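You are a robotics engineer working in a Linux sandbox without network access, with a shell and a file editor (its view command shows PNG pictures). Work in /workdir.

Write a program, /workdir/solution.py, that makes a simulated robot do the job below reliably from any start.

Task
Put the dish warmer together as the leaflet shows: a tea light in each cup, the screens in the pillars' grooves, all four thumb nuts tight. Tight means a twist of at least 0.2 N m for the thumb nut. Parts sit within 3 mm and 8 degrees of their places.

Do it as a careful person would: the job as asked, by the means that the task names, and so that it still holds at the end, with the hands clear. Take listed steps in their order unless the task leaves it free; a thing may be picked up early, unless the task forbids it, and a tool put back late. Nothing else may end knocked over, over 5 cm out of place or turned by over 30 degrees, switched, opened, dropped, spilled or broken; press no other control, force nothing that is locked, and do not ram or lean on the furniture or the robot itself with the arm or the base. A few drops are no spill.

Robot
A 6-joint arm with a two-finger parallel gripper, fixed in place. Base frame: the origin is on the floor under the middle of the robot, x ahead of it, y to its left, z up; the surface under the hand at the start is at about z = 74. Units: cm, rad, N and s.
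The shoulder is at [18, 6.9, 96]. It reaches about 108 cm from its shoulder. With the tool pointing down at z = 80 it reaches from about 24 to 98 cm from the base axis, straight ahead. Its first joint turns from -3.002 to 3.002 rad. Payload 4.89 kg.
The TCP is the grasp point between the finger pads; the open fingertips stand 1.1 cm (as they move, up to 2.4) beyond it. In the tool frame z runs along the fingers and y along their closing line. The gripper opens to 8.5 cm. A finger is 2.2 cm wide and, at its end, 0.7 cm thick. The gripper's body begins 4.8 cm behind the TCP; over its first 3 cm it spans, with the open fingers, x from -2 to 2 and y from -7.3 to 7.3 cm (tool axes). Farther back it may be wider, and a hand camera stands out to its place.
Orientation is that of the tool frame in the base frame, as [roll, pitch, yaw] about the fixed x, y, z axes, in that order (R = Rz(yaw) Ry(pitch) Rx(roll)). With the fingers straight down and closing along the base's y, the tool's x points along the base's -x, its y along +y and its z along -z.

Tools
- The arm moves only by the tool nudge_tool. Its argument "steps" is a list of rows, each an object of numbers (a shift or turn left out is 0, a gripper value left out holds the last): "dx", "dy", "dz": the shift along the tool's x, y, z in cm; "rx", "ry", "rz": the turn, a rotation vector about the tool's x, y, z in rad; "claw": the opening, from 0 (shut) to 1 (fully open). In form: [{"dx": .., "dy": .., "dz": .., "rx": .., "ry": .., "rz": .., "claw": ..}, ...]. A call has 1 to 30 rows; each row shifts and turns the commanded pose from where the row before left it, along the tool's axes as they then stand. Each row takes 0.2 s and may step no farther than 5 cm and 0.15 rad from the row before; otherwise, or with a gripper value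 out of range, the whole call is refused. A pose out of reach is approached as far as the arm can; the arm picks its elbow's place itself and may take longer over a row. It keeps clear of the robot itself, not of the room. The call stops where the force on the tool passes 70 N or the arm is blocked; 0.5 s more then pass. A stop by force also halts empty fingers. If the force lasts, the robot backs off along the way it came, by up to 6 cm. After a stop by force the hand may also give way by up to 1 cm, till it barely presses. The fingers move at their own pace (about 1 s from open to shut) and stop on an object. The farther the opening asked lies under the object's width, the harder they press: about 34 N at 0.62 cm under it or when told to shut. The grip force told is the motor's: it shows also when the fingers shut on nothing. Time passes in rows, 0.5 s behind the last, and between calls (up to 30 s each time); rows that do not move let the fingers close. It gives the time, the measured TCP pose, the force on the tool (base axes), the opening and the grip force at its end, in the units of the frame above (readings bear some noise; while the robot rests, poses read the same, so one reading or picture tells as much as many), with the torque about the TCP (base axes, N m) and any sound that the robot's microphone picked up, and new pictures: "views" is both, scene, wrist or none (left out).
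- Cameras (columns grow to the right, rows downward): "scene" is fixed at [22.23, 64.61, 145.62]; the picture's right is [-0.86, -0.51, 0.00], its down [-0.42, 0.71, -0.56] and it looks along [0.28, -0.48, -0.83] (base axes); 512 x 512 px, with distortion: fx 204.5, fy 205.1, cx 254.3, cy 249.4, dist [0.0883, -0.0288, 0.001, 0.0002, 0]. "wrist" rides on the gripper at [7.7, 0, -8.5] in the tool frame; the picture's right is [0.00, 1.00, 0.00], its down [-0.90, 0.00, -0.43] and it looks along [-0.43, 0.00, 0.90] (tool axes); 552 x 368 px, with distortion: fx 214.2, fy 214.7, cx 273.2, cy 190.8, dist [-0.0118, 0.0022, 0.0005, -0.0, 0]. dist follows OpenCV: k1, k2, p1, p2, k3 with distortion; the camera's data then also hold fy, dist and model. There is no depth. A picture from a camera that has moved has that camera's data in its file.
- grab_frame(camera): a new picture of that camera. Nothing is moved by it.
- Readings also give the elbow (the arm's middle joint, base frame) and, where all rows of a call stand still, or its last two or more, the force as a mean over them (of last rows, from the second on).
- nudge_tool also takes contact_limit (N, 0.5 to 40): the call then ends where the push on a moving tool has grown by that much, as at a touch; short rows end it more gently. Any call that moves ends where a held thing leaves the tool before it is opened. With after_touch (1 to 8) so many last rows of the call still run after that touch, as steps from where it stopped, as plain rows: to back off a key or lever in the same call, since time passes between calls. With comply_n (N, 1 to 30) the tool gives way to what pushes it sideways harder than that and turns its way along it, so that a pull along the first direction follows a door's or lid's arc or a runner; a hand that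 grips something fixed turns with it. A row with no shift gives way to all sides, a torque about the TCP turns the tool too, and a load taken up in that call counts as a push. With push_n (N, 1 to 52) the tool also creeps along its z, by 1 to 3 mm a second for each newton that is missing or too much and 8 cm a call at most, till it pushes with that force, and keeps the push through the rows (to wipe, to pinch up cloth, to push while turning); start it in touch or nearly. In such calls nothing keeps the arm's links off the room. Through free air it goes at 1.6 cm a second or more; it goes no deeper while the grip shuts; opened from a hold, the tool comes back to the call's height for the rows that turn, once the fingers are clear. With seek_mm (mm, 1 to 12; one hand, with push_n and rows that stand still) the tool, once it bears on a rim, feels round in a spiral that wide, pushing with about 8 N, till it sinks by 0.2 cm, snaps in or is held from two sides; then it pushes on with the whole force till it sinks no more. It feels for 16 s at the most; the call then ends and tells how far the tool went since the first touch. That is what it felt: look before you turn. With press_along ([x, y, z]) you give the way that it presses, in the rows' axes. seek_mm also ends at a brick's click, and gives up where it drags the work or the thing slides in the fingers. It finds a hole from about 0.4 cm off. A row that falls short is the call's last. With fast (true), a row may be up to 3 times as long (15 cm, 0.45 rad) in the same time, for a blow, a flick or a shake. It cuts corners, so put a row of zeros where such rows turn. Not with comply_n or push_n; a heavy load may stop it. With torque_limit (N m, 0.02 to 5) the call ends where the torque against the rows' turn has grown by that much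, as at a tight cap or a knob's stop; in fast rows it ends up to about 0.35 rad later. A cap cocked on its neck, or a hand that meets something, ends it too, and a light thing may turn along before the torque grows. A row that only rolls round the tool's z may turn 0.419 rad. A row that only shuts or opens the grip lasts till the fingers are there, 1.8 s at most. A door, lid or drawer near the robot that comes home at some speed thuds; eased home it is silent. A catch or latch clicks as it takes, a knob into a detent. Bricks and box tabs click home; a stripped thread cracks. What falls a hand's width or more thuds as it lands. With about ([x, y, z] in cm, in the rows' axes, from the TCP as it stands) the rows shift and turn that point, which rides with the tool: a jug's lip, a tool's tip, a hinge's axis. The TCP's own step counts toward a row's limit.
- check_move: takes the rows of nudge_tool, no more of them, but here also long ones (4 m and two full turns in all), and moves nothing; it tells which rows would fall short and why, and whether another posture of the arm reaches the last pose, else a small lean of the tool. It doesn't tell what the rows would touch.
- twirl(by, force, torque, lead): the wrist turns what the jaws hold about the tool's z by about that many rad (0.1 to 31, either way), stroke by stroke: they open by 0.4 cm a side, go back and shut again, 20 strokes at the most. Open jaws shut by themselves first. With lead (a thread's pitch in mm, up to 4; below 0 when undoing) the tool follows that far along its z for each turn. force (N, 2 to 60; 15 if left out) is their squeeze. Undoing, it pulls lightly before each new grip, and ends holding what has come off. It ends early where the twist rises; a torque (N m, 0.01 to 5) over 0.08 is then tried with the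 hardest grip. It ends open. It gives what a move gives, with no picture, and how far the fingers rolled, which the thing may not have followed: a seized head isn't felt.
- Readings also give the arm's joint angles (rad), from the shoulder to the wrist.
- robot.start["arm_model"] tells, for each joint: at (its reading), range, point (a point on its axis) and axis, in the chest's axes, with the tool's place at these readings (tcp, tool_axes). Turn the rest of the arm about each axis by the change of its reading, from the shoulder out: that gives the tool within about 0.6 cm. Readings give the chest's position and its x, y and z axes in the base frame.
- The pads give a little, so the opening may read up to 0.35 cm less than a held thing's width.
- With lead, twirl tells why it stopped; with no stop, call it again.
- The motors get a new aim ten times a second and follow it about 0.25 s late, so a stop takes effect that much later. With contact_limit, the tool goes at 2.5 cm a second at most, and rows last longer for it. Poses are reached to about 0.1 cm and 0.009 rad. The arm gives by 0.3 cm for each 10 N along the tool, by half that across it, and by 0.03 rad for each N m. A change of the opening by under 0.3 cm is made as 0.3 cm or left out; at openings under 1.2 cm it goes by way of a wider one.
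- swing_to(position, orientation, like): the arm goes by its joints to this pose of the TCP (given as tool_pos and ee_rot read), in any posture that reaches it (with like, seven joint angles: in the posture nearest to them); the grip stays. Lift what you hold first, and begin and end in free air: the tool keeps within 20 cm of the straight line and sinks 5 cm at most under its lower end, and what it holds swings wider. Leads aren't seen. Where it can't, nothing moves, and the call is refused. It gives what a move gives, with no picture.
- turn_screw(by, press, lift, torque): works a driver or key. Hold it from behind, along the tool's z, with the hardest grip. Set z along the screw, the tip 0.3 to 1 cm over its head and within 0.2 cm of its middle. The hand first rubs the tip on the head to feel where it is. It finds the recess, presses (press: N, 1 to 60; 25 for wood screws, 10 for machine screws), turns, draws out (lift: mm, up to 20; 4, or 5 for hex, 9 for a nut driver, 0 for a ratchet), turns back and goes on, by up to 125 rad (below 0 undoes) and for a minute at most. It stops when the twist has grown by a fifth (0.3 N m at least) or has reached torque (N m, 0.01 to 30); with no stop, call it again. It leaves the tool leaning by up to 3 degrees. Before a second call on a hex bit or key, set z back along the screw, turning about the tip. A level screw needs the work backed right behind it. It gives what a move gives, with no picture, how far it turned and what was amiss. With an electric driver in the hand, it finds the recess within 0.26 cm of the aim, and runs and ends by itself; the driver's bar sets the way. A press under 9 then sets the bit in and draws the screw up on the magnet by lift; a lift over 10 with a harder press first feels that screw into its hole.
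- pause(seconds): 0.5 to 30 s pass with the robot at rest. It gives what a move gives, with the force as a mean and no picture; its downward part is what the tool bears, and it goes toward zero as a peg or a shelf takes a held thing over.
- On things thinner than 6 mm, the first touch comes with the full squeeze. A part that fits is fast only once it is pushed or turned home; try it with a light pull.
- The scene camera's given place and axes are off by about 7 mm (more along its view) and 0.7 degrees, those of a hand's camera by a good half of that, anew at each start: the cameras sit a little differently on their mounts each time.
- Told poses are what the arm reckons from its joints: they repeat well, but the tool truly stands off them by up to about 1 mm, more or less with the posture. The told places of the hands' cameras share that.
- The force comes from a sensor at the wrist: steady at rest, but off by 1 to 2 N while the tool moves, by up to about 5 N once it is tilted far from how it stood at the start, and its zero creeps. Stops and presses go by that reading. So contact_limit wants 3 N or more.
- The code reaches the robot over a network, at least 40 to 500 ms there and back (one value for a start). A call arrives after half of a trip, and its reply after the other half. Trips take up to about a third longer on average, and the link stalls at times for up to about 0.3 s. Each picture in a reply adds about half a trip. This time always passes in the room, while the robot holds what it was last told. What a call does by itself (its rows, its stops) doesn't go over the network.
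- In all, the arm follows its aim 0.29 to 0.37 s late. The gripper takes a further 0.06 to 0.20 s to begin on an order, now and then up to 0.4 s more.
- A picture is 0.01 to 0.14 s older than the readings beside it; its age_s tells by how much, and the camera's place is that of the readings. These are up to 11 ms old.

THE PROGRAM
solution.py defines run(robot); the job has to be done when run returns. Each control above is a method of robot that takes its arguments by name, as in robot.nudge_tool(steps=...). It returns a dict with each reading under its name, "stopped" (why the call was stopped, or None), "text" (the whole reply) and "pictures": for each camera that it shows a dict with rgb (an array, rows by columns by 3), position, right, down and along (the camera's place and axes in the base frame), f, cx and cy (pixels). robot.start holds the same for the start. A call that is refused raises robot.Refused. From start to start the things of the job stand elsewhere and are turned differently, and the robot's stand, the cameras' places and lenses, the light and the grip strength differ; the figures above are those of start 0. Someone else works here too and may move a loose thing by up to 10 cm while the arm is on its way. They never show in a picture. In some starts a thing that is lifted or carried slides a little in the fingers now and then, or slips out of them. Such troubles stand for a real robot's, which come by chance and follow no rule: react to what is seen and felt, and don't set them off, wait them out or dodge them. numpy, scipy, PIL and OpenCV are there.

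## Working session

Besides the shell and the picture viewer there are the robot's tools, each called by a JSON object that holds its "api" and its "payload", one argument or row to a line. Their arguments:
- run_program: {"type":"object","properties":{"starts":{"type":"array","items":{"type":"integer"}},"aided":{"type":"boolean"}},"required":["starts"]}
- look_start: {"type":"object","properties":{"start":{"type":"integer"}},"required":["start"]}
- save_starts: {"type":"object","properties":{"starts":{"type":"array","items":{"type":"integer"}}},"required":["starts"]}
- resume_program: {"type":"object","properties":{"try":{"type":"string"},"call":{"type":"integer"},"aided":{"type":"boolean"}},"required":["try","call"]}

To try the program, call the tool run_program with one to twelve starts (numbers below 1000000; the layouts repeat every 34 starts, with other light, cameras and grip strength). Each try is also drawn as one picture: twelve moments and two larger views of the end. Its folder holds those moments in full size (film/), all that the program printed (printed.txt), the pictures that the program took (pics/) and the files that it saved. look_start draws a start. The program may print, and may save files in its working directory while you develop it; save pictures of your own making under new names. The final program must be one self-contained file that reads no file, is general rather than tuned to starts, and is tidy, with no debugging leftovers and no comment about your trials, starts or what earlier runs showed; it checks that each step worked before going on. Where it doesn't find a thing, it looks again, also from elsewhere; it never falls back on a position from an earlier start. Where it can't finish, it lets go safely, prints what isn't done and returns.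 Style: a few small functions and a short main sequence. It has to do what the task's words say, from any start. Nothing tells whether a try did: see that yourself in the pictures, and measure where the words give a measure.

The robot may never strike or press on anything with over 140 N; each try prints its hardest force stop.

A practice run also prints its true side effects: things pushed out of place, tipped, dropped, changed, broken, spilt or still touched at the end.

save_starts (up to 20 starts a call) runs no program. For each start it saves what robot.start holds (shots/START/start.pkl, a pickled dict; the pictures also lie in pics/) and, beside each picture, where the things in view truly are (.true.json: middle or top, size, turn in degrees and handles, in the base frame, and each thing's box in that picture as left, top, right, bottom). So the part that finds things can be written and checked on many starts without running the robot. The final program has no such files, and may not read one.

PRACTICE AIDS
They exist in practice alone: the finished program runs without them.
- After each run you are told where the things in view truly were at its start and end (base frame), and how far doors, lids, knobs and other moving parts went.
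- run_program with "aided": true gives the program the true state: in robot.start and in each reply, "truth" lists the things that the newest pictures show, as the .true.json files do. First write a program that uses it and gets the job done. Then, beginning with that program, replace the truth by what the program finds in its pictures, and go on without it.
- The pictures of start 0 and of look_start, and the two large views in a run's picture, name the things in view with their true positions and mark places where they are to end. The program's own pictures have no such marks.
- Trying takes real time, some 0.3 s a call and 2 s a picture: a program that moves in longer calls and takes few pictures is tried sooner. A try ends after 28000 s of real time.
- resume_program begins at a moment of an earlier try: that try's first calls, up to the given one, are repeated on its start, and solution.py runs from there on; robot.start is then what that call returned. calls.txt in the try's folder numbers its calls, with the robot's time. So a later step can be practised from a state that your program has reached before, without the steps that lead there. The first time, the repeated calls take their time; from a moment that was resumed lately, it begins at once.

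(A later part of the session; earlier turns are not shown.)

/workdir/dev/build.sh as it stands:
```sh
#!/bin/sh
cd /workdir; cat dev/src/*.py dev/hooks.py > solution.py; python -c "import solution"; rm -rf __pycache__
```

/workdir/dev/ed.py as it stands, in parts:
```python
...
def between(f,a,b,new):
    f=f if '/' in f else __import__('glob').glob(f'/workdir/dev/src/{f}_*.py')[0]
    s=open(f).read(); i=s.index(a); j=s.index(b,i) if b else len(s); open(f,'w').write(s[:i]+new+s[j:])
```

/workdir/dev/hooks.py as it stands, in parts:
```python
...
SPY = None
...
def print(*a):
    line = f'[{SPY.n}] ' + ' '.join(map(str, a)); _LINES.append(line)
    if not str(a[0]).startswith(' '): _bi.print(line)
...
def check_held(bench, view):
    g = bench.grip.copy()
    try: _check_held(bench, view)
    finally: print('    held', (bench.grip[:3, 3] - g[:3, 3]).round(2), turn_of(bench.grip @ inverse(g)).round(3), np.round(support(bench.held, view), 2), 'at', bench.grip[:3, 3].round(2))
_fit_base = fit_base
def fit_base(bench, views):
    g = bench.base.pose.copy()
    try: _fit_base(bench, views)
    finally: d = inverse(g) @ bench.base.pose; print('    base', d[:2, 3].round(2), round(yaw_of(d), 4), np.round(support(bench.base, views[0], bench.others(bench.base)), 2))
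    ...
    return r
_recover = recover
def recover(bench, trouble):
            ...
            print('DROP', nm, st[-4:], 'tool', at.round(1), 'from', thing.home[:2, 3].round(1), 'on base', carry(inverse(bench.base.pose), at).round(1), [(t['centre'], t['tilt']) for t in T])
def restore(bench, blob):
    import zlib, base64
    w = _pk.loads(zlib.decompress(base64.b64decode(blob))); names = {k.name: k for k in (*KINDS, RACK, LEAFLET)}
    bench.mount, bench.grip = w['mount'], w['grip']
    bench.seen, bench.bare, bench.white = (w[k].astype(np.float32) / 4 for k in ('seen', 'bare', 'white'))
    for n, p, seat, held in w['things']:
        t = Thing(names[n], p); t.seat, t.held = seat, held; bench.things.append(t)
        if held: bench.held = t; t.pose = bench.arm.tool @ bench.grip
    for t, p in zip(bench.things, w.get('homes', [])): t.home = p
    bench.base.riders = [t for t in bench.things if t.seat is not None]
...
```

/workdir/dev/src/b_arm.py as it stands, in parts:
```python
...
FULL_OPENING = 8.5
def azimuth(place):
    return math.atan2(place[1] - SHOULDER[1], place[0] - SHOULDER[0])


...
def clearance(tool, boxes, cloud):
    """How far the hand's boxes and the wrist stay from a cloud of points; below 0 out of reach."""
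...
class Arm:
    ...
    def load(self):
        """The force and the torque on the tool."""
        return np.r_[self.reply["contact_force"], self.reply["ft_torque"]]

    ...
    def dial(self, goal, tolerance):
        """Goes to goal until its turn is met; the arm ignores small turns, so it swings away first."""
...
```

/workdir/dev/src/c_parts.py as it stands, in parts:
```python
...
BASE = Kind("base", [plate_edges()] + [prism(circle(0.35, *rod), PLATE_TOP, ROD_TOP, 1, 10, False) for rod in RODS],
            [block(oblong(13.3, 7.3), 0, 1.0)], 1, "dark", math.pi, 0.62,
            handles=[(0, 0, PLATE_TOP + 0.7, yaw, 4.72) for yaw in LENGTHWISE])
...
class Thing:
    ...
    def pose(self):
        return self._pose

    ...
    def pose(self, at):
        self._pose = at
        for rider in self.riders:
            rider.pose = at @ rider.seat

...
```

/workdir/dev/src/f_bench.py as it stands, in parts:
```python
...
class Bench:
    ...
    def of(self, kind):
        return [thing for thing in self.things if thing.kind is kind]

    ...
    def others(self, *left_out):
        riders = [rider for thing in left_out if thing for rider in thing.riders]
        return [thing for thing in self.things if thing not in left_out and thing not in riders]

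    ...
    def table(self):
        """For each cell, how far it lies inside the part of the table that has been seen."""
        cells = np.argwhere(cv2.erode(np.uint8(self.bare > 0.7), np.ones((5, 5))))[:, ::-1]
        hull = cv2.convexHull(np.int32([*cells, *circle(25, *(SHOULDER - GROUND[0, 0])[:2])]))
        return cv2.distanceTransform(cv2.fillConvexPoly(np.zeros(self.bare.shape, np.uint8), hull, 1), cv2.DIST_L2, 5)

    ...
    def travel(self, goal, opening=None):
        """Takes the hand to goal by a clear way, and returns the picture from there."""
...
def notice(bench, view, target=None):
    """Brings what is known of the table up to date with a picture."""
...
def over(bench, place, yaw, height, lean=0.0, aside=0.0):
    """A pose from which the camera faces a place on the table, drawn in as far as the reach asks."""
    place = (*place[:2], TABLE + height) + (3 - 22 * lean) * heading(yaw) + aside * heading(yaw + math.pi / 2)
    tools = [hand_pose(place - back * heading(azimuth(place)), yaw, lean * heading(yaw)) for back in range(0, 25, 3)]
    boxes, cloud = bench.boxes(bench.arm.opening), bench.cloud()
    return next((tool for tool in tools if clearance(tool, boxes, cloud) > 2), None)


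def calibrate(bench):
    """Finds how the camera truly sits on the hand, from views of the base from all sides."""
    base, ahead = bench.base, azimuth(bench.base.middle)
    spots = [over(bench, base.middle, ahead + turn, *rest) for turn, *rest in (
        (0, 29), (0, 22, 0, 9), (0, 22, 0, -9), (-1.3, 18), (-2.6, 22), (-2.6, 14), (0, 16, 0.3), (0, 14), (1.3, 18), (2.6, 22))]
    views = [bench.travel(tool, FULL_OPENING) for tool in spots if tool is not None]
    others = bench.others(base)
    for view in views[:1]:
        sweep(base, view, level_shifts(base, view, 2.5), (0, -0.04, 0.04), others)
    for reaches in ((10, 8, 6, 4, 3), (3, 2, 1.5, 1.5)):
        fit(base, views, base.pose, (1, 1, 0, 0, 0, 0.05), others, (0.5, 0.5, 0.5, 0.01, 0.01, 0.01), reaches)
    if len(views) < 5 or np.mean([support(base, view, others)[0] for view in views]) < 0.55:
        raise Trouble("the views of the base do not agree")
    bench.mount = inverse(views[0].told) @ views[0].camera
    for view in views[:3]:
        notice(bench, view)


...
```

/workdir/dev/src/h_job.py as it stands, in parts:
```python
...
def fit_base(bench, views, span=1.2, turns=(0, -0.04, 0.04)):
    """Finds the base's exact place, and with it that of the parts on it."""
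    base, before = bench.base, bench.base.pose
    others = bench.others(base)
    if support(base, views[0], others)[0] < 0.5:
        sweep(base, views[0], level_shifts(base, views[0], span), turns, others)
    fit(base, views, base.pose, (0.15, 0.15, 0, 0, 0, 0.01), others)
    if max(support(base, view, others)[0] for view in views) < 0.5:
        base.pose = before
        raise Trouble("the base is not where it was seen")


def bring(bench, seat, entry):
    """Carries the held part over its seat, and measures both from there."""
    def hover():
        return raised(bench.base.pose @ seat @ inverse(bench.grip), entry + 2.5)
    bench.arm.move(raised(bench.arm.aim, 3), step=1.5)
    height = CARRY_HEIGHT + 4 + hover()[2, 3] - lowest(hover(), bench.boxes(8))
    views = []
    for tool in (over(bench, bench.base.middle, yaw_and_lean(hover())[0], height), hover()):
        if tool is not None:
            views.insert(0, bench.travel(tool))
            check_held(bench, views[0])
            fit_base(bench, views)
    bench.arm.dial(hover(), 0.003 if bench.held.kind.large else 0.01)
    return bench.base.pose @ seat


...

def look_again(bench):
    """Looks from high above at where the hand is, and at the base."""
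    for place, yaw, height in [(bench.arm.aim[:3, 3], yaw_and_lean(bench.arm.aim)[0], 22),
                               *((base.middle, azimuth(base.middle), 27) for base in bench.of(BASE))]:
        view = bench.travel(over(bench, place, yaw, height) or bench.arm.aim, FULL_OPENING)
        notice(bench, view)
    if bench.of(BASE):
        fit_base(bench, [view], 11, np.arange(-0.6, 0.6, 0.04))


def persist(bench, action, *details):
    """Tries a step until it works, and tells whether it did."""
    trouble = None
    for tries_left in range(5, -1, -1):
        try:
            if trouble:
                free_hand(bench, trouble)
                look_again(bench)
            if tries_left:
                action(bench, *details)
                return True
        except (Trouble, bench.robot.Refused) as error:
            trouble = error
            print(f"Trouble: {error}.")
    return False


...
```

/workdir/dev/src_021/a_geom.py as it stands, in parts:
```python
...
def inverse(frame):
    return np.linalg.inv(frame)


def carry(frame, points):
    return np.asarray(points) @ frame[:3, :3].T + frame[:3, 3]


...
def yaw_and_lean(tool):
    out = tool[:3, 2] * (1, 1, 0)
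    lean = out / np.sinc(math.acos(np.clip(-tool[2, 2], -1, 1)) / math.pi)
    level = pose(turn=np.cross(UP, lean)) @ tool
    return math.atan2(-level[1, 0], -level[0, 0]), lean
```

```bash
cd /workdir && python - <<'E'
import sys; sys.path.insert(0,'dev'); from ed import *
sub('f','''"""A pose from which the camera faces a place on the table, drawn in as far as the reach asks."""''','''"""Yields the pose, if there is one, from which the camera faces a place on the table."""''')
sub('f','''    return next((tool for tool in tools if clearance(tool, boxes, cloud) > 2), None)''','''    yield from itertools.islice((tool for tool in tools if clearance(tool, boxes, cloud) > 2), 1)''')
between('f','    spots = [over(bench, base.middle','    others = bench.others(base)','''    spots = ((0, 29), (0, 22, 0, 9), (0, 22, 0, -9), (-1.3, 18), (-2.6, 22), (-2.6, 14), (0, 16, 0.3), (0, 14), (1.3, 18), (2.6, 22))
    views = [bench.travel(tool, FULL_OPENING) for turn, *rest in spots for tool in over(bench, base.middle, ahead + turn, *rest)]
''')
between('h','    for tool in (over(bench','    bench.arm.dial(hover()','''    for tool in (*over(bench, bench.base.middle, yaw_and_lean(hover())[0], height), hover()):
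        views.insert(0, bench.travel(tool))
        check_held(bench, views[0])
        fit_base(bench, views)
''')
between('h','def look_again(','def persist(','''def look_again(bench):
    """Looks from high above at where the hand is, and at the base."""
    for tool in over(bench, bench.arm.aim[:3, 3], yaw_and_lean(bench.arm.aim)[0], 22):
        notice(bench, bench.travel(tool, FULL_OPENING))
    for base in bench.of(BASE):
        for tool in over(bench, base.middle, azimuth(base.middle), 27):
            fit_base(bench, [bench.travel(tool, FULL_OPENING)], 11, np.arange(-0.6, 0.6, 0.04))


''')
h='/workdir/dev/hooks.py'
sub(h,'''def fit_base(bench, views):
    g = bench.base.pose.copy()
    try: _fit_base(bench, views)''','''def fit_base(bench, views, *a):
    g = bench.base.pose.copy()
    try: _fit_base(bench, views, *a)''')
between(h,'_recover = recover','def restore','''_free_hand = free_hand
def free_hand(bench, trouble):
    thing = bench.held; at = bench.arm.tool[:3, 3].copy(); st = SPY.log[-1]['stack']
    try: _free_hand(bench, trouble)
    finally:
        if 'left the tool' in str(trouble) and thing:
            SPY.grab_frame(camera='scene')
            nm = {'cup': 'candle cup', 'pillar': 'grooved pillar', 'screen': 'wind screen', 'grate': 'top grate', 'base': 'warmer base'}.get(thing.kind.name, thing.kind.name)
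            T = sorted([t for t in SPY.truth if t['name'] == nm], key=lambda t: math.dist(t['centre'][:2], at[:2]))[:2]
            print('DROP', nm, st[-4:], 'tool', at.round(1), 'from', thing.home[:2, 3].round(1), 'on base', carry(inverse(bench.base.pose), at).round(1), [(t['centre'], t['tilt']) for t in T])
''')
E
dev/build.sh
```

```text
(no output)
```

{"api": "run_program", "payload": {
  "starts": [0,1,2,5,7,8,9,10,11,12],
  "aided": true
}}

```text
start 0: the program ran to its end; ended at 2076 s after 554 calls; force stops 0; side effects: none; picture: runs/022_start0/film.png
truly, at the start (base frame, cm): warmer base middle [62.7, 16.0, 78.5], turned -92.0 degrees; candle cup middle [65.0, -24.1, 74.7], turned 19.0 degrees; tea light middle [42.8, 9.6, 74.9], turned -47.0 degrees; candle cup middle [37.7, -1.5, 74.7], turned -35.0 degrees; tea light middle [72.9, -7.0, 74.9], turned 76.0 degrees; candle cup middle [63.1, -8.7, 74.7], turned -75.0 degrees; tea light middle [74.7, 14.2, 74.9], turned -11.0 degrees; grooved pillar middle [75.4, 27.7, 77.1], turned -52.0 degrees; grooved pillar middle [44.2, -11.9, 77.1], turned -35.0 degrees; grooved pillar middle [46.8, -20.2, 77.1], turned -70.0 degrees; grooved pillar middle [54.1, -7.9, 77.1], turned 73.0 degrees; wind screen middle [64.0, 44.0, 76.9], turned 0.0 degrees; wind screen middle [64.0, 39.0, 76.9], turned 0.0 degrees; top grate middle [49.9, 60.4, 75.1], turned 9.0 degrees; thumb nut middle [48.8, 16.8, 74.7], turned 85.0 degrees; thumb nut middle [75.8, 3.6, 74.7], turned 165.0 degrees
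truly, at the end (base frame, cm): warmer base middle [62.8, 16.0, 78.5], turned -93.0 degrees; candle cup middle [62.8, 15.9, 75.9], turned 106.0 degrees; tea light middle [62.5, 9.3, 76.6], turned -139.0 degrees; candle cup middle [63.1, 22.7, 75.9], turned 172.0 degrees; tea light middle [62.7, 15.9, 76.6], turned 103.0 degrees; candle cup middle [62.5, 9.2, 75.9], turned 176.0 degrees; tea light middle [63.1, 22.6, 76.6], turned 31.0 degrees; grooved pillar middle [67.8, 4.6, 78.3], turned 84.0 degrees; grooved pillar middle [57.9, 27.4, 78.3], turned -87.0 degrees; grooved pillar middle [68.9, 26.9, 78.3], turned -83.0 degrees; grooved pillar middle [56.7, 5.0, 78.3], turned 87.0 degrees; wind screen middle [68.5, 15.7, 77.5], turned 87.0 degrees; wind screen middle [57.3, 16.1, 77.5], turned 87.0 degrees; top grate middle [62.8, 16.0, 82.5], turned -93.0 degrees; thumb nut middle [57.8, 27.7, 82.6], turned 142.0 degrees; thumb nut middle [75.8, 3.6, 74.7], turned 165.0 degrees
[395] Trouble: the thumb nut does not screw down tight.
[431] Trouble: stopped in row 2: the held thing left the tool; the commanded pose is now the measured one.
[435] DROP thumb nut ['persist', 'install', 'put_nut', 'bring'] tool [ 61.8 -17.6  87.9] from [ 61.8 -17.6] on base [-33.6  -0.4  13.9] [([75.8, 3.6, 74.7], 0), ([57.6, 27.7, 82.6], 0)]
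[484] Trouble: the thumb nut does not screw down tight.
[517] Trouble: the fingers shut to 1.6 cm on the thumb nut.
[550] Trouble: the fingers shut to 1.6 cm on the thumb nut.
[554] Not in place: 3 x thumb nut
cpu 108 seated 14

start 1: the program ran to its end; ended at 1970 s after 415 calls; force stops 1, the hardest at 70 N; side effects: none; picture: runs/022_start1/film.png
truly, at the start (base frame, cm): warmer base middle [65.2, -27.0, 78.5], turned -134.0 degrees; candle cup middle [48.1, -41.5, 74.7], turned 10.0 degrees; tea light middle [61.6, -48.0, 74.9], turned 3.0 degrees; candle cup middle [71.7, -41.9, 74.7], turned 23.0 degrees; tea light middle [42.4, -57.1, 74.9], turned 70.0 degrees; candle cup middle [27.9, -40.4, 74.7], turned 51.0 degrees; tea light middle [41.4, -45.3, 74.9], turned 127.0 degrees; grooved pillar middle [49.3, -12.8, 77.1], turned 128.0 degrees; grooved pillar middle [77.7, -36.8, 77.1], turned 108.0 degrees; grooved pillar middle [60.9, -56.6, 77.1], turned -58.0 degrees; grooved pillar middle [22.6, -30.2, 77.1], turned 145.0 degrees; wind screen middle [83.4, -14.1, 76.9], turned -45.0 degrees; wind screen middle [79.9, -17.6, 76.9], turned -45.0 degrees; top grate middle [99.3, -11.5, 75.1], turned 139.0 degrees; thumb nut middle [56.2, -44.6, 74.7], turned 167.0 degrees; thumb nut middle [51.5, -58.8, 74.7], turned -103.0 degrees
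truly, at the end (base frame, cm): warmer base middle [65.2, -27.0, 78.5], turned -134.0 degrees; candle cup middle [65.1, -27.0, 75.9], turned 102.0 degrees; tea light middle [69.9, -22.2, 76.6], turned 92.0 degrees; candle cup middle [70.0, -22.2, 75.9], turned 158.0 degrees; tea light middle [65.0, -27.0, 76.6], turned 115.0 degrees; candle cup middle [60.5, -31.8, 75.9], turned -53.0 degrees; tea light middle [60.6, -31.8, 76.6], turned 54.0 degrees; grooved pillar middle [69.0, -15.2, 78.3], turned -135.0 degrees; grooved pillar middle [53.4, -31.2, 78.3], turned 45.0 degrees; grooved pillar middle [76.9, -22.9, 78.3], turned -134.0 degrees; grooved pillar middle [61.3, -38.9, 78.3], turned 45.0 degrees; wind screen middle [69.1, -31.0, 77.5], turned 46.0 degrees; wind screen middle [61.2, -23.2, 77.5], turned 46.0 degrees; top grate middle [65.2, -27.0, 82.5], turned 45.0 degrees; thumb nut middle [56.2, -44.6, 74.7], turned 167.0 degrees; thumb nut middle [51.5, -58.8, 74.7], turned -103.0 degrees
[268] Trouble: the screen sticks 3.1 cm over its seat.
[349] Trouble: stopped in row 2: the held thing left the tool; the commanded pose is now the measured one.
[353] DROP thumb nut ['persist', 'install', 'put_nut', 'bring'] tool [ 36.6 -23.   87.8] from [ 36.6 -23. ] on base [-17.2  23.3  13.8] [([36.5, -32.0, 74.7], 180), ([56.2, -44.6, 74.7], 0)]
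[377] Trouble: the thumb nut does not screw down tight.
[385] Trouble: the fingers shut to 1.6 cm on the thumb nut.
[403] Trouble: the thumb nut does not screw down tight.
[411] Trouble: the fingers shut to 2.1 cm on the thumb nut.
[415] Not in place: 4 x thumb nut
cpu 45 seated 13

start 2: the program ran to its end; ended at 1553 s after 329 calls; force stops 0; side effects: none; picture: runs/022_start2/film.png
truly, at the start (base frame, cm): warmer base middle [75.7, -26.2, 78.5], turned -135.0 degrees; candle cup middle [77.1, -5.6, 74.7], turned -156.0 degrees; tea light middle [73.1, -73.6, 74.9], turned -158.0 degrees; candle cup middle [40.3, -31.7, 74.7], turned -130.0 degrees; tea light middle [74.0, -44.3, 74.9], turned 95.0 degrees; candle cup middle [69.7, -59.2, 74.7], turned -116.0 degrees; tea light middle [55.1, -34.4, 74.9], turned 23.0 degrees; grooved pillar middle [49.0, -62.8, 77.1], turned -22.0 degrees; grooved pillar middle [62.9, -45.5, 77.1], turned -25.0 degrees; grooved pillar middle [34.9, -38.3, 77.1], turned -36.0 degrees; grooved pillar middle [62.2, -57.9, 77.1], turned -48.0 degrees; wind screen middle [94.0, -10.6, 76.9], turned -45.0 degrees; wind screen middle [90.5, -14.1, 76.9], turned -45.0 degrees; top grate middle [105.5, 2.5, 75.1], turned 153.0 degrees; thumb nut middle [56.8, -52.7, 74.7], turned -34.0 degrees; thumb nut middle [47.1, -50.5, 74.7], turned 18.0 degrees
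truly, at the end (base frame, cm): warmer base middle [75.7, -26.2, 78.5], turned -135.0 degrees; candle cup middle [75.6, -26.1, 75.9], turned -126.0 degrees; tea light middle [80.5, -21.4, 76.6], turned -85.0 degrees; candle cup middle [70.9, -30.9, 75.9], turned 96.0 degrees; tea light middle [75.7, -26.1, 76.6], turned 124.0 degrees; candle cup middle [80.5, -21.4, 75.9], turned -11.0 degrees; tea light middle [70.9, -30.9, 76.6], turned -67.0 degrees; grooved pillar middle [63.9, -30.1, 78.3], turned 45.0 degrees; grooved pillar middle [87.4, -22.2, 78.3], turned -136.0 degrees; grooved pillar middle [79.6, -14.4, 78.3], turned -136.0 degrees; wind screen middle [79.4, -30.0, 77.5], turned 45.0 degrees; wind screen middle [71.7, -22.2, 77.5], turned 45.0 degrees; top grate middle [75.7, -26.2, 82.5], turned 45.0 degrees; thumb nut middle [71.4, -38.2, 82.6], turned -41.0 degrees; thumb nut middle [63.6, -30.4, 82.6], turned -130.0 degrees; thumb nut middle [79.9, -14.1, 82.6], turned -87.0 degrees
[329] The dish warmer is put together.
cpu 31 seated 17

start 5: the program ran to its end; ended at 1232 s after 414 calls; force stops 0; side effects: none; picture: runs/022_start5/film.png
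truly, at the start (base frame, cm): warmer base middle [69.7, -38.4, 78.5], turned -138.0 degrees; candle cup middle [39.1, -45.8, 74.7], turned -16.0 degrees; tea light middle [51.3, -31.2, 74.9], turned 116.0 degrees; candle cup middle [39.1, -57.7, 74.7], turned 10.0 degrees; tea light middle [58.4, -66.1, 74.9], turned 22.0 degrees; candle cup middle [53.4, -78.5, 74.7], turned -31.0 degrees; tea light middle [36.8, -72.6, 74.9], turned -172.0 degrees; grooved pillar middle [47.0, -50.6, 77.1], turned -85.0 degrees; grooved pillar middle [65.6, -64.2, 77.1], turned 103.0 degrees; grooved pillar middle [82.0, -48.8, 77.1], turned 47.0 degrees; grooved pillar middle [32.4, -48.9, 77.1], turned -141.0 degrees; wind screen middle [87.0, -24.7, 76.9], turned -45.0 degrees; wind screen middle [83.4, -28.3, 76.9], turned -45.0 degrees; top grate middle [102.8, -12.1, 75.1], turned 61.0 degrees; thumb nut middle [44.6, -71.6, 74.7], turned 167.0 degrees; thumb nut middle [62.5, -57.2, 74.7], turned 111.0 degrees
truly, at the end (base frame, cm): warmer base middle [69.7, -38.4, 78.5], turned -138.0 degrees; candle cup middle [64.7, -42.9, 75.9], turned -139.0 degrees; tea light middle [64.8, -42.9, 76.6], turned 23.0 degrees; candle cup middle [69.6, -38.4, 75.9], turned 68.0 degrees; tea light middle [74.6, -33.9, 76.6], turned 79.0 degrees; candle cup middle [74.7, -33.9, 75.9], turned 26.0 degrees; tea light middle [69.6, -38.3, 76.6], turned -147.0 degrees; grooved pillar middle [47.5, -55.2, 75.3], turned 7.0 degrees; grooved pillar middle [81.6, -35.0, 78.3], turned -137.0 degrees; grooved pillar middle [57.8, -41.8, 78.3], turned 42.0 degrees; grooved pillar middle [74.3, -26.9, 78.3], turned -138.0 degrees; wind screen middle [87.0, -24.7, 76.9], turned -45.0 degrees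; wind screen middle [83.4, -28.3, 76.9], turned -45.0 degrees; top grate middle [102.8, -12.1, 75.1], turned 61.0 degrees; thumb nut middle [44.6, -71.6, 74.7], turned 167.0 degrees; thumb nut middle [62.5, -57.2, 74.7], turned 111.0 degrees
[40] Trouble: stopped in row 1: the held thing left the tool; the commanded pose is now the measured one.
[44] DROP candle cup ['persist', 'install', 'put_cup', 'bring'] tool [ 39.1 -57.8  80.3] from [ 39.1 -57.8] on base [-35.7   6.1   6.3] [([39.1, -57.7, 74.8], 0), ([53.4, -78.5, 74.7], 0)]
[79] Trouble: stopped in row 2: the held thing left the tool; the commanded pose is now the measured one.
[83] DROP candle cup ['persist', 'install', 'put_cup', 'bring'] tool [ 39.  -60.   87.9] from [ 39. -60.] on base [-37.2   4.6  13.9] [([39.5, -60.1, 74.8], 0), ([64.7, -42.9, 76.0], 0)]
[121] Trouble: the fingers shut to 3.4 cm on the tea light.
[178] Trouble: stopped in row 2: the held thing left the tool; the commanded pose is now the measured one.
[182] DROP grooved pillar ['persist', 'install', 'put_on_rods', 'bring'] tool [ 46.9 -50.3  90.8] from [ 46.9 -50.4] on base [-24.8   6.5  16.8] [([47.5, -55.2, 75.3], 90), ([65.6, -64.2, 77.1], 0)]
[294] Trouble: no pillar was found.
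[323] Trouble: no pillar was found.
[352] Trouble: no pillar was found.
[381] Trouble: no pillar was found.
[410] Trouble: no pillar was found.
[414] Not in place: 1 x grate, 2 x screen, 4 x thumb nut, 1 x pillar
cpu 127 seated 9

start 7: the program ran to its end; ended at 1390 s after 325 calls; force stops 0; side effects: none; picture: runs/022_start7/film.png
truly, at the start (base frame, cm): warmer base middle [73.6, -34.8, 78.5], turned -136.0 degrees; candle cup middle [55.8, -76.8, 74.7], turned -111.0 degrees; tea light middle [66.3, -58.5, 74.9], turned 133.0 degrees; candle cup middle [52.4, -33.7, 74.7], turned -79.0 degrees; tea light middle [55.3, -46.5, 74.9], turned 0.0 degrees; candle cup middle [37.4, -40.0, 74.7], turned -114.0 degrees; tea light middle [45.6, -59.1, 74.9], turned -135.0 degrees; grooved pillar middle [93.0, -37.7, 77.1], turned -139.0 degrees; grooved pillar middle [62.7, -50.5, 77.1], turned -25.0 degrees; grooved pillar middle [53.1, -55.8, 77.1], turned -152.0 degrees; grooved pillar middle [80.1, -52.3, 77.1], turned -31.0 degrees; wind screen middle [90.5, -21.2, 76.9], turned -45.0 degrees; wind screen middle [87.0, -24.7, 76.9], turned -45.0 degrees; top grate middle [106.1, -9.8, 75.1], turned 157.0 degrees; thumb nut middle [76.3, -57.1, 74.7], turned -179.0 degrees; thumb nut middle [66.7, -67.2, 74.7], turned 75.0 degrees
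truly, at the end (base frame, cm): warmer base middle [73.6, -34.8, 78.5], turned -136.0 degrees; candle cup middle [78.5, -30.2, 75.9], turned 23.0 degrees; tea light middle [78.4, -30.2, 76.6], turned -91.0 degrees; candle cup middle [73.6, -34.8, 75.9], turned -20.0 degrees; tea light middle [68.7, -39.5, 76.6], turned -74.0 degrees; candle cup middle [68.7, -39.6, 75.9], turned 140.0 degrees; tea light middle [73.7, -34.8, 76.6], turned -57.0 degrees; grooved pillar middle [69.5, -46.6, 78.3], turned 44.0 degrees; grooved pillar middle [85.4, -31.0, 78.3], turned -136.0 degrees; grooved pillar middle [77.7, -23.1, 78.3], turned -143.0 degrees; grooved pillar middle [61.8, -38.6, 78.3], turned 44.0 degrees; wind screen middle [77.4, -38.8, 77.5], turned 44.0 degrees; wind screen middle [69.7, -30.8, 77.5], turned 45.0 degrees; top grate middle [73.7, -34.9, 82.5], turned 44.0 degrees; thumb nut middle [61.5, -38.9, 82.6], turned 61.0 degrees; thumb nut middle [69.2, -46.8, 82.6], turned 60.0 degrees
[325] The dish warmer is put together.
cpu 33 seated 17

start 8: the program ran to its end; ended at 1890 s after 350 calls; force stops 0; side effects: none; picture: runs/022_start8/film.png
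truly, at the start (base frame, cm): warmer base middle [59.4, -19.5, 78.5], turned 158.0 degrees; candle cup middle [52.6, -47.4, 74.7], turned -132.0 degrees; tea light middle [75.0, -32.1, 74.9], turned -161.0 degrees; candle cup middle [37.8, -62.0, 74.7], turned 139.0 degrees; tea light middle [27.4, -36.5, 74.9], turned 174.0 degrees; candle cup middle [64.4, -54.9, 74.7], turned -176.0 degrees; tea light middle [31.6, -55.0, 74.9], turned 169.0 degrees; grooved pillar middle [67.2, -68.2, 77.1], turned -63.0 degrees; grooved pillar middle [75.9, -42.9, 77.1], turned 69.0 degrees; grooved pillar middle [41.1, -37.8, 77.1], turned -29.0 degrees; grooved pillar middle [47.1, -62.7, 77.1], turned 43.0 degrees; wind screen middle [83.4, -14.1, 76.9], turned -45.0 degrees; wind screen middle [79.9, -17.6, 76.9], turned -45.0 degrees; top grate middle [98.2, -2.6, 75.1], turned -52.0 degrees; thumb nut middle [60.8, -47.1, 74.7], turned 158.0 degrees; thumb nut middle [47.5, -51.9, 74.7], turned -92.0 degrees
truly, at the end (base frame, cm): warmer base middle [59.4, -19.5, 78.5], turned 158.0 degrees; candle cup middle [65.7, -22.1, 75.9], turned -139.0 degrees; tea light middle [53.1, -16.9, 76.6], turned -2.0 degrees; candle cup middle [59.3, -19.5, 75.9], turned -138.0 degrees; tea light middle [65.8, -22.0, 76.6], turned -86.0 degrees; candle cup middle [53.1, -17.0, 75.9], turned -7.0 degrees; tea light middle [59.3, -19.4, 76.6], turned -107.0 degrees; grooved pillar middle [71.7, -18.6, 78.3], turned 158.0 degrees; grooved pillar middle [67.7, -28.7, 78.3], turned 158.0 degrees; grooved pillar middle [47.0, -20.5, 78.3], turned -22.0 degrees; grooved pillar middle [51.0, -10.3, 78.3], turned -22.0 degrees; wind screen middle [61.4, -14.5, 77.5], turned -22.0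 degrees; wind screen middle [57.4, -24.7, 77.5], turned -22.0 degrees; top grate middle [59.4, -19.5, 82.5], turned 158.0 degrees; thumb nut middle [72.1, -18.7, 82.6], turned -166.0 degrees; thumb nut middle [68.0, -28.9, 82.6], turned -140.0 degrees
[350] The dish warmer is put together.
cpu 41 seated 17

start 9: the program ran to its end; ended at 1677 s after 366 calls; force stops 0; side effects: none; picture: runs/022_start9/film.png
truly, at the start (base frame, cm): warmer base middle [72.1, -36.8, 78.5], turned -135.0 degrees; candle cup middle [87.4, -44.0, 74.7], turned 119.0 degrees; tea light middle [39.6, -34.7, 74.9], turned -103.0 degrees; candle cup middle [49.7, -42.5, 74.7], turned 118.0 degrees; tea light middle [59.2, -56.3, 74.9], turned 136.0 degrees; candle cup middle [58.1, -74.5, 74.7], turned 123.0 degrees; tea light middle [38.9, -47.6, 74.9], turned 33.0 degrees; grooved pillar middle [62.9, -69.4, 77.1], turned -32.0 degrees; grooved pillar middle [76.0, -50.9, 77.1], turned -96.0 degrees; grooved pillar middle [72.0, -57.1, 77.1], turned -96.0 degrees; grooved pillar middle [55.6, -37.6, 77.1], turned 43.0 degrees; wind screen middle [90.5, -21.2, 76.9], turned -45.0 degrees; top grate middle [95.7, -0.2, 75.1], turned 161.0 degrees; thumb nut middle [48.6, -30.6, 74.7], turned -157.0 degrees
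truly, at the end (base frame, cm): warmer base middle [72.1, -36.8, 78.5], turned -135.0 degrees; candle cup middle [76.9, -32.0, 75.9], turned -77.0 degrees; tea light middle [67.2, -41.7, 76.6], turned -180.0 degrees; candle cup middle [67.3, -41.6, 75.9], turned -11.0 degrees; candle cup middle [72.0, -36.7, 75.9], turned -146.0 degrees; tea light middle [72.0, -36.8, 76.6], turned 36.0 degrees; grooved pillar middle [68.1, -48.6, 78.3], turned 46.0 degrees; grooved pillar middle [83.8, -32.8, 78.3], turned -135.0 degrees; grooved pillar middle [60.3, -40.8, 78.3], turned 45.0 degrees; grooved pillar middle [76.1, -25.0, 78.3], turned -137.0 degrees; wind screen middle [75.9, -40.7, 77.5], turned 45.0 degrees; wind screen middle [68.2, -32.9, 77.5], turned 45.0 degrees; top grate middle [72.1, -36.9, 82.5], turned 45.0 degrees; thumb nut middle [67.9, -48.8, 82.6], turned 20.0 degrees; thumb nut middle [60.1, -41.0, 82.6], turned -57.0 degrees; leaflet middle [92.4, -62.2, 87.3], turned -133.0 degrees
[98] Trouble: the fingers shut to 3.4 cm on the tea light.
[210] Trouble: stopped in row 2: the held thing left the tool; the commanded pose is now the measured one.
[214] DROP wind screen ['persist', 'install', 'put_screen', 'bring'] tool [ 86.  -24.   83.2] from [ 86.8 -24.8] on base [18.9 -0.7  9.2] [([86.9, -24.8, 76.9], 0), ([90.5, -21.2, 76.9], 0)]
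[366] The dish warmer is put together.
cpu 43 seated 17

start 10: the program ran to its end; ended at 1379 s after 332 calls; force stops 0; side effects: none; picture: runs/022_start10/film.png
truly, at the start (base frame, cm): warmer base middle [60.6, 25.6, 78.5], turned 80.0 degrees; candle cup middle [65.7, -1.4, 74.7], turned -63.0 degrees; tea light middle [53.5, -14.5, 74.9], turned -12.0 degrees; candle cup middle [76.5, 18.2, 74.7], turned -170.0 degrees; tea light middle [69.4, -17.4, 74.9], turned -49.0 degrees; candle cup middle [85.3, 4.8, 74.7], turned -84.0 degrees; tea light middle [42.2, 1.0, 74.9], turned -178.0 degrees; grooved pillar middle [63.6, 6.0, 77.1], turned -1.0 degrees; grooved pillar middle [88.3, -8.5, 77.1], turned -89.0 degrees; grooved pillar middle [74.8, 9.4, 77.1], turned -24.0 degrees; grooved pillar middle [57.9, 6.2, 77.1], turned -57.0 degrees; wind screen middle [64.0, 49.0, 76.9], turned 0.0 degrees; wind screen middle [64.0, 44.0, 76.9], turned 0.0 degrees; top grate middle [62.1, 70.7, 75.1], turned 47.0 degrees; thumb nut middle [70.5, -11.4, 74.7], turned 160.0 degrees; thumb nut middle [37.2, -5.9, 74.7], turned 92.0 degrees
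truly, at the end (base frame, cm): warmer base middle [60.6, 25.6, 78.5], turned 80.0 degrees; candle cup middle [59.5, 18.9, 75.9], turned 137.0 degrees; tea light middle [60.6, 25.6, 76.6], turned 33.0 degrees; candle cup middle [60.6, 25.5, 75.9], turned -150.0 degrees; tea light middle [61.9, 32.3, 76.6], turned -2.0 degrees; candle cup middle [61.9, 32.2, 75.9], turned 71.0 degrees; tea light middle [59.4, 19.0, 76.6], turned 111.0 degrees; grooved pillar middle [68.0, 35.6, 78.3], turned -99.0 degrees; grooved pillar middle [64.1, 13.7, 78.3], turned 80.0 degrees; grooved pillar middle [53.3, 15.7, 78.3], turned 80.0 degrees; grooved pillar middle [57.1, 37.6, 78.3], turned -100.0 degrees; wind screen middle [66.1, 24.6, 77.5], turned 80.0 degrees; wind screen middle [55.2, 26.6, 77.5], turned 80.0 degrees; top grate middle [60.7, 25.6, 82.5], turned 80.0 degrees; thumb nut middle [53.2, 15.3, 82.6], turned 16.0 degrees; thumb nut middle [64.0, 13.3, 82.6], turned 44.0 degrees
[332] The dish warmer is put together.
cpu 39 seated 17

start 11: the program ran to its end; ended at 1396 s after 362 calls; force stops 0; side effects: none; picture: runs/022_start11/film.png
truly, at the start (base frame, cm): warmer base middle [68.1, -28.8, 78.5], turned -18.0 degrees; candle cup middle [54.3, -45.2, 74.7], turned -120.0 degrees; tea light middle [41.4, -67.4, 74.9], turned -55.0 degrees; candle cup middle [32.7, -40.7, 74.7], turned -140.0 degrees; tea light middle [44.1, -53.2, 74.9], turned -129.0 degrees; candle cup middle [48.7, -35.5, 74.7], turned 63.0 degrees; tea light middle [38.1, -59.4, 74.9], turned 90.0 degrees; grooved pillar middle [65.0, -53.3, 77.1], turned 57.0 degrees; grooved pillar middle [60.2, -77.0, 77.1], turned -74.0 degrees; grooved pillar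 middle [53.1, -67.0, 77.1], turned 86.0 degrees; grooved pillar middle [41.1, -30.3, 77.1], turned 7.0 degrees; wind screen middle [87.0, -17.6, 76.9], turned -45.0 degrees; wind screen middle [83.4, -21.2, 76.9], turned -45.0 degrees; top grate middle [89.0, -2.7, 75.1], turned 143.0 degrees; thumb nut middle [61.3, -58.8, 74.7], turned 130.0 degrees; thumb nut middle [37.2, -25.2, 74.7], turned 49.0 degrees
truly, at the end (base frame, cm): warmer base middle [68.1, -28.8, 78.5], turned -18.0 degrees; candle cup middle [61.6, -26.7, 75.9], turned 116.0 degrees; tea light middle [61.6, -26.6, 76.6], turned -136.0 degrees; candle cup middle [74.6, -31.0, 75.9], turned -128.0 degrees; tea light middle [74.5, -31.0, 76.6], turned -44.0 degrees; candle cup middle [68.2, -28.8, 75.9], turned 120.0 degrees; tea light middle [68.1, -28.8, 76.6], turned 174.0 degrees; grooved pillar middle [59.3, -20.0, 78.3], turned -18.0 degrees; grooved pillar middle [80.4, -27.1, 78.3], turned 161.0 degrees; grooved pillar middle [76.9, -37.6, 78.3], turned 161.0 degrees; grooved pillar middle [55.9, -30.5, 78.3], turned -18.0 degrees; wind screen middle [69.9, -23.6, 77.5], turned -19.0 degrees; wind screen middle [66.4, -34.0, 77.5], turned -19.0 degrees; top grate middle [68.2, -28.9, 82.5], turned -18.0 degrees; thumb nut middle [80.8, -27.2, 82.6], turned -156.0 degrees; thumb nut middle [55.5, -30.4, 82.6], turned -62.0 degrees
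[56] Trouble: the fingers shut to 0.0 cm on the cup.
[227] Trouble: the screen does not meet the pillars.
[362] The dish warmer is put together.
cpu 35 seated 17

start 12: the program ran to its end; ended at 632 s after 320 calls; force stops 0; side effects: none; picture: runs/022_start12/film.png
truly, at the start (base frame, cm): warmer base middle [72.7, -23.7, 78.5], turned 106.0 degrees; candle cup middle [73.3, -50.5, 74.7], turned -113.0 degrees; tea light middle [71.5, -64.9, 74.9], turned 34.0 degrees; candle cup middle [56.8, -50.1, 74.7], turned -16.0 degrees; tea light middle [52.2, -28.8, 74.9], turned -166.0 degrees; candle cup middle [37.2, -43.4, 74.7], turned -4.0 degrees; tea light middle [57.9, -62.9, 74.9], turned 146.0 degrees; grooved pillar middle [85.8, -38.1, 77.1], turned -165.0 degrees; grooved pillar middle [43.7, -55.8, 77.1], turned 41.0 degrees; grooved pillar middle [58.7, -35.6, 77.1], turned 179.0 degrees; grooved pillar middle [68.2, -44.8, 77.1], turned 175.0 degrees; wind screen middle [97.6, -14.1, 76.9], turned -45.0 degrees; wind screen middle [94.1, -17.6, 76.9], turned -45.0 degrees; top grate middle [109.9, 0.8, 75.1], turned 112.0 degrees; thumb nut middle [49.1, -48.1, 74.7], turned -83.0 degrees; thumb nut middle [86.2, -61.4, 74.7], turned 153.0 degrees
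truly, at the end (base frame, cm): warmer base middle [72.7, -23.7, 78.5], turned 106.0 degrees; candle cup middle [70.8, -17.2, 75.9], turned 84.0 degrees; tea light middle [70.8, -17.3, 76.6], turned -146.0 degrees; candle cup middle [72.7, -23.7, 75.9], turned 3.0 degrees; tea light middle [74.7, -30.2, 76.6], turned 118.0 degrees; candle cup middle [74.6, -30.3, 75.9], turned -47.0 degrees; tea light middle [72.7, -23.6, 76.6], turned 146.0 degrees; grooved pillar middle [81.1, -32.8, 78.3], turned 106.0 degrees; grooved pillar middle [74.8, -11.4, 78.3], turned -74.0 degrees; grooved pillar middle [64.2, -14.5, 78.3], turned -73.0 degrees; grooved pillar middle [70.6, -35.9, 78.3], turned 107.0 degrees; wind screen middle [97.6, -14.1, 76.9], turned -45.0 degrees; wind screen middle [91.3, -15.7, 78.3], turned -46.0 degrees; top grate middle [109.9, 0.8, 75.1], turned 112.0 degrees; thumb nut middle [49.1, -48.1, 74.7], turned -83.0 degrees; thumb nut middle [86.2, -61.4, 74.7], turned 153.0 degrees
[37] Trouble: the fingers shut to 0.0 cm on the cup.
[222] Trouble: the screen does not meet the pillars.
[244] Trouble: the screen does not meet the pillars.
[268] Trouble: the screen does not meet the pillars.
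[290] Trouble: the screen does not meet the pillars.
[312] Trouble: the screen does not meet the pillars.
[320] Not in place: 1 x grate, 2 x screen, 4 x thumb nut
cpu 29 seated 10
```

```bash
cd /workdir && ls runs | tail -10 && python - <<'E'
import pickle,glob,re
for s in (0,1,2,8):
  L=pickle.load(open(glob.glob(f'/workdir/runs/022_start{s}')[0]+'/log.pkl','rb'))
  for i,e in enumerate(L):
    if e['call']=='twirl':
        if L[i-1]['call']!='twirl': print('  before',L[i-1]['tool_pos'],L[i-1]['clock'],L[i-1]['grasp_force'])
        print(s,e['n'],e['tool_pos'],e['kw']['torque'],e['gripper_width'],e['contact_force'],re.findall(r'fingers rolled.*',e['text'],re.S)[0].replace('\n',' | '))
E
```

```text
022_start0
022_start1
022_start10
022_start11
022_start12
022_start2
022_start5
022_start7
022_start8
022_start9
  before [57.64, 27.8, 85.4] 751.9 34.1
0 368 [57.68, 27.69, 85.16] 0.3 4.09 [-0.3, -0.1, -0.5] fingers rolled: 19.897 | strokes: 7
0 369 [57.63, 27.65, 85.03] 0.3 4.03 [-0.2, 0.0, -0.3] fingers rolled: 15.708 | strokes: 6
0 370 [57.66, 27.73, 85.03] 0.3 4.03 [-0.4, -0.1, -0.3] fingers rolled: 2.601 | strokes: 3 | stopped: the twist at the wrist rose to the torque asked for
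  before [68.78, 27.36, 85.56] 940.1 33.9
0 386 [68.77, 27.25, 85.53] 0.3 0.0 [-0.5, -0.3, -0.3] fingers rolled: 3.491 | strokes: 2 | stopped: the grip shut on nothing
0 387 [68.77, 27.25, 85.53] 0.3 0.0 [-0.5, -0.3, -0.5] fingers rolled: 0.0 | strokes: 0 | stopped: the jaws are shut, and hold nothing
0 388 [68.77, 27.25, 85.53] 0.3 0.0 [-0.7, -0.3, -0.3] fingers rolled: 0.0 | strokes: 0 | stopped: the jaws are shut, and hold nothing
0 389 [68.77, 27.25, 85.53] 0.3 0.0 [-0.6, -0.4, -0.5] fingers rolled: 0.0 | strokes: 0 | stopped: the jaws are shut, and hold nothing
0 390 [68.77, 27.25, 85.53] 0.3 0.0 [-0.6, -0.4, -0.5] fingers rolled: 0.0 | strokes: 0 | stopped: the jaws are shut, and hold nothing
0 391 [68.77, 27.25, 85.53] 0.24 0.0 [-0.6, -0.3, -0.6] fingers rolled: 0.0 | strokes: 0 | stopped: the jaws are shut, and hold nothing
0 392 [68.77, 27.25, 85.53] 0.24 0.0 [-0.5, -0.4, -0.6] fingers rolled: 0.0 | strokes: 0 | stopped: the jaws are shut, and hold nothing
0 393 [68.77, 27.25, 85.53] 0.24 0.0 [-0.6, -0.2, -0.5] fingers rolled: 0.0 | strokes: 0 | stopped: the jaws are shut, and hold nothing
0 394 [68.77, 27.25, 85.53] 0.24 0.0 [-0.6, -0.3, -0.5] fingers rolled: 0.0 | strokes: 0 | stopped: the jaws are shut, and hold nothing
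0 395 [68.77, 27.25, 85.53] 0.24 0.0 [-0.6, -0.4, -0.4] fingers rolled: 0.0 | strokes: 0 | stopped: the jaws are shut, and hold nothing
  before [68.64, 27.1, 85.13] 1225.8 33.9
0 475 [68.7, 27.18, 85.09] 0.3 4.03 [-0.6, -0.7, -0.1] fingers rolled: 19.199 | strokes: 7
0 476 [68.67, 27.32, 85.13] 0.3 3.92 [-0.6, -0.5, -0.4] fingers rolled: 15.708 | strokes: 6
0 477 [68.63, 27.24, 85.47] 0.3 3.95 [-0.3, -0.6, -0.4] fingers rolled: 15.708 | strokes: 6
0 478 [68.67, 27.23, 85.54] 0.3 2.49 [-0.5, -0.6, -0.6] fingers rolled: 15.708 | strokes: 6
0 479 [68.58, 27.17, 85.56] 0.3 2.41 [-0.6, -0.4, -0.5] fingers rolled: 15.708 | strokes: 6
0 480 [68.72, 27.28, 85.42] 0.24 2.41 [-0.6, -0.5, -0.4] fingers rolled: 15.708 | strokes: 6
0 481 [68.7, 27.29, 85.44] 0.24 2.41 [-0.8, -0.8, -0.3] fingers rolled: 15.533 | strokes: 6
0 482 [68.66, 27.28, 85.44] 0.24 2.41 [-0.5, -0.2, -0.4] fingers rolled: 15.708 | strokes: 6
0 483 [68.66, 27.15, 85.57] 0.24 2.35 [-0.7, -0.2, -0.3] fingers rolled: 15.708 | strokes: 6
0 484 [68.54, 27.53, 85.78] 0.24 0.0 [-0.8, -0.3, 0.0] fingers rolled: 6.283 | strokes: 3 | stopped: the grip shut on nothing
  before [69.21, -15.13, 85.14] 711.3 21.2
1 368 [69.32, -14.95, 84.89] 0.3 4.06 [-0.5, 0.2, 0.2] fingers rolled: 19.897 | strokes: 7
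1 369 [69.33, -15.0, 84.95] 0.3 3.98 [0.0, 0.5, 0.4] fingers rolled: 15.708 | strokes: 6
1 370 [69.36, -14.96, 84.98] 0.3 4.06 [-0.7, 0.3, 0.0] fingers rolled: 15.708 | strokes: 6
1 371 [69.2, -14.9, 85.08] 0.3 3.98 [-0.2, -0.3, -0.7] fingers rolled: 15.708 | strokes: 6
1 372 [69.2, -15.0, 85.15] 0.3 3.98 [-0.7, -0.1, 0.4] fingers rolled: 15.708 | strokes: 6
1 373 [69.21, -14.92, 85.64] 0.24 1.48 [-1.4, -1.0, 4.7] fingers rolled: 6.283 | strokes: 3
1 374 [69.21, -14.95, 85.6] 0.24 2.22 [0.5, -0.7, 0.5] fingers rolled: 18.85 | strokes: 7
1 375 [69.24, -14.89, 85.52] 0.24 2.46 [0.0, 0.3, -0.2] fingers rolled: 15.708 | strokes: 6
1 376 [69.14, -14.92, 85.68] 0.24 2.38 [0.3, 0.1, 0.3] fingers rolled: 15.708 | strokes: 6
1 377 [69.13, -14.9, 85.83] 0.24 0.0 [-0.8, -0.3, 1.1] fingers rolled: 0.0 | strokes: 0 | stopped: the grip shut on nothing
  before [69.06, -14.95, 85.13] 1318.0 20.9
1 394 [69.39, -15.02, 84.99] 0.3 4.13 [-0.1, 0.5, 0.8] fingers rolled: 19.024 | strokes: 7
1 395 [69.32, -14.93, 85.03] 0.3 4.13 [-0.3, 0.0, 0.7] fingers rolled: 15.708 | strokes: 6
1 396 [69.25, -14.91, 84.92] 0.3 4.06 [0.1, 0.6, 0.5] fingers rolled: 15.708 | strokes: 6
1 397 [69.28, -14.97, 84.9] 0.3 3.98 [0.1, 0.3, 0.4] fingers rolled: 15.708 | strokes: 6
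1 398 [69.2, -14.99, 84.94] 0.3 4.06 [0.2, 0.2, 0.4] fingers rolled: 15.708 | strokes: 6
1 399 [69.25, -15.01, 84.89] 0.24 4.06 [-0.5, -0.1, 0.6] fingers rolled: 15.708 | strokes: 6
1 400 [69.36, -14.96, 84.81] 0.24 4.06 [0.3, -0.8, 0.7] fingers rolled: 15.708 | strokes: 6
1 401 [69.33, -14.97, 84.73] 0.24 3.98 [0.2, -0.4, 1.1] fingers rolled: 15.708 | strokes: 6
1 402 [69.26, -15.01, 84.82] 0.24 4.06 [-0.9, -0.5, 0.6] fingers rolled: 15.708 | strokes: 6
1 403 [69.27, -15.01, 84.85] 0.24 4.06 [-0.8, -0.8, 1.4] fingers rolled: 15.708 | strokes: 6
  before [79.92, -14.07, 85.45] 655.6 23.2
2 262 [79.89, -14.07, 85.0] 0.3 3.94 [0.2, -0.3, 1.3] fingers rolled: 19.722 | strokes: 7
2 263 [79.88, -14.05, 84.74] 0.3 4.05 [1.2, 0.3, 1.7] fingers rolled: 15.708 | strokes: 6
2 264 [79.91, -14.06, 84.73] 0.3 3.94 [0.3, 0.0, 0.7] fingers rolled: 2.531 | strokes: 4 | stopped: the twist at the wrist rose to the torque asked for
  before [87.65, -21.84, 85.41] 857.9 24.2
2 280 [87.73, -21.83, 85.1] 0.3 4.11 [-0.1, 0.7, 2.1] fingers rolled: 19.024 | strokes: 7
2 281 [87.68, -21.8, 84.85] 0.3 4.11 [0.4, 0.7, 1.0] fingers rolled: 15.708 | strokes: 6
2 282 [87.69, -21.83, 84.83] 0.3 4.05 [0.5, -0.8, 1.0] fingers rolled: 3.368 | strokes: 4 | stopped: the twist at the wrist rose to the torque asked for
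  before [63.63, -30.33, 85.42] 1069.9 23.6
2 304 [63.59, -30.3, 85.1] 0.3 4.11 [0.1, 0.5, 1.3] fingers rolled: 16.406 | strokes: 6
2 305 [63.72, -30.36, 84.86] 0.3 4.08 [-0.1, -0.1, 1.9] fingers rolled: 15.708 | strokes: 6
2 306 [63.71, -30.35, 84.7] 0.3 4.01 [0.5, 0.0, 1.2] fingers rolled: 12.584 | strokes: 7
2 307 [63.69, -30.32, 84.71] 0.3 4.05 [0.5, 0.3, 1.2] fingers rolled: 8.098 | strokes: 8 | stopped: the twist at the wrist rose to the torque asked for
  before [71.45, -38.1, 85.45] 1377.8 23.9
2 324 [71.43, -38.09, 85.15] 0.3 4.05 [1.5, -0.3, 1.0] fingers rolled: 17.279 | strokes: 7
2 325 [71.44, -38.12, 84.9] 0.3 3.94 [1.2, 0.0, 1.3] fingers rolled: 15.708 | strokes: 6
2 326 [71.45, -38.12, 84.9] 0.3 3.94 [-0.1, 0.5, 0.9] fingers rolled: 5.027 | strokes: 4 | stopped: the twist at the wrist rose to the torque asked for
  before [46.63, -20.37, 85.4] 643.2 24.7
8 284 [46.69, -20.35, 85.17] 0.3 4.08 [0.0, 0.1, 0.5] fingers rolled: 16.406 | strokes: 6
8 285 [46.67, -20.38, 84.85] 0.3 4.04 [0.5, 0.2, 0.6] fingers rolled: 15.708 | strokes: 6
8 286 [46.66, -20.37, 84.78] 0.3 3.96 [-0.2, 0.2, 0.2] fingers rolled: 11.554 | strokes: 8
8 287 [46.67, -20.4, 84.81] 0.3 3.96 [-0.1, 0.0, -0.2] fingers rolled: 2.339 | strokes: 5 | stopped: the twist at the wrist rose to the torque asked for
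  before [50.74, -10.21, 85.48] 922.0 24.7
8 305 [50.66, -10.2, 85.13] 0.3 4.04 [0.3, 0.4, -0.1] fingers rolled: 20.001 | strokes: 7
8 306 [50.73, -10.16, 84.93] 0.3 3.96 [-0.1, 0.1, 0.3] fingers rolled: 16.581 | strokes: 6
8 307 [50.75, -10.18, 84.75] 0.3 4.0 [-0.3, 0.5, 0.1] fingers rolled: 15.708 | strokes: 6
8 308 [50.76, -10.16, 84.57] 0.3 4.04 [0.1, 0.3, 0.1] fingers rolled: 15.708 | strokes: 6
8 309 [50.75, -10.16, 84.54] 0.3 3.96 [-0.5, 0.6, 0.3] fingers rolled: 9.442 | strokes: 8 | stopped: the twist at the wrist rose to the torque asked for
  before [68.03, -28.95, 85.5] 1295.1 25.2
8 325 [68.01, -28.91, 85.25] 0.3 3.96 [-0.2, 0.5, 0.2] fingers rolled: 18.151 | strokes: 7
8 326 [67.92, -28.9, 85.0] 0.3 3.96 [0.2, 0.3, 0.6] fingers rolled: 15.708 | strokes: 6
8 327 [67.99, -28.93, 85.08] 0.3 3.96 [0.1, 0.1, 0.3] fingers rolled: 9.425 | strokes: 7
8 328 [68.0, -28.88, 85.03] 0.3 3.96 [0.1, 0.1, 0.2] fingers rolled: 11.711 | strokes: 10 | stopped: the twist at the wrist rose to the torque asked for
  before [72.09, -18.68, 85.47] 1607.1 24.6
8 344 [72.09, -18.71, 85.25] 0.3 4.04 [0.4, 0.0, -0.2] fingers rolled: 19.024 | strokes: 7
8 345 [72.01, -18.69, 85.01] 0.3 3.96 [0.1, -0.1, 0.3] fingers rolled: 15.708 | strokes: 6
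8 346 [72.06, -18.64, 84.92] 0.3 3.96 [0.4, 0.1, 0.6] fingers rolled: 13.561 | strokes: 8
8 347 [72.1, -18.68, 84.83] 0.3 3.96 [0.3, 0.0, 0.6] fingers rolled: 8.849 | strokes: 6 | stopped: the twist at the wrist rose to the torque asked for
```

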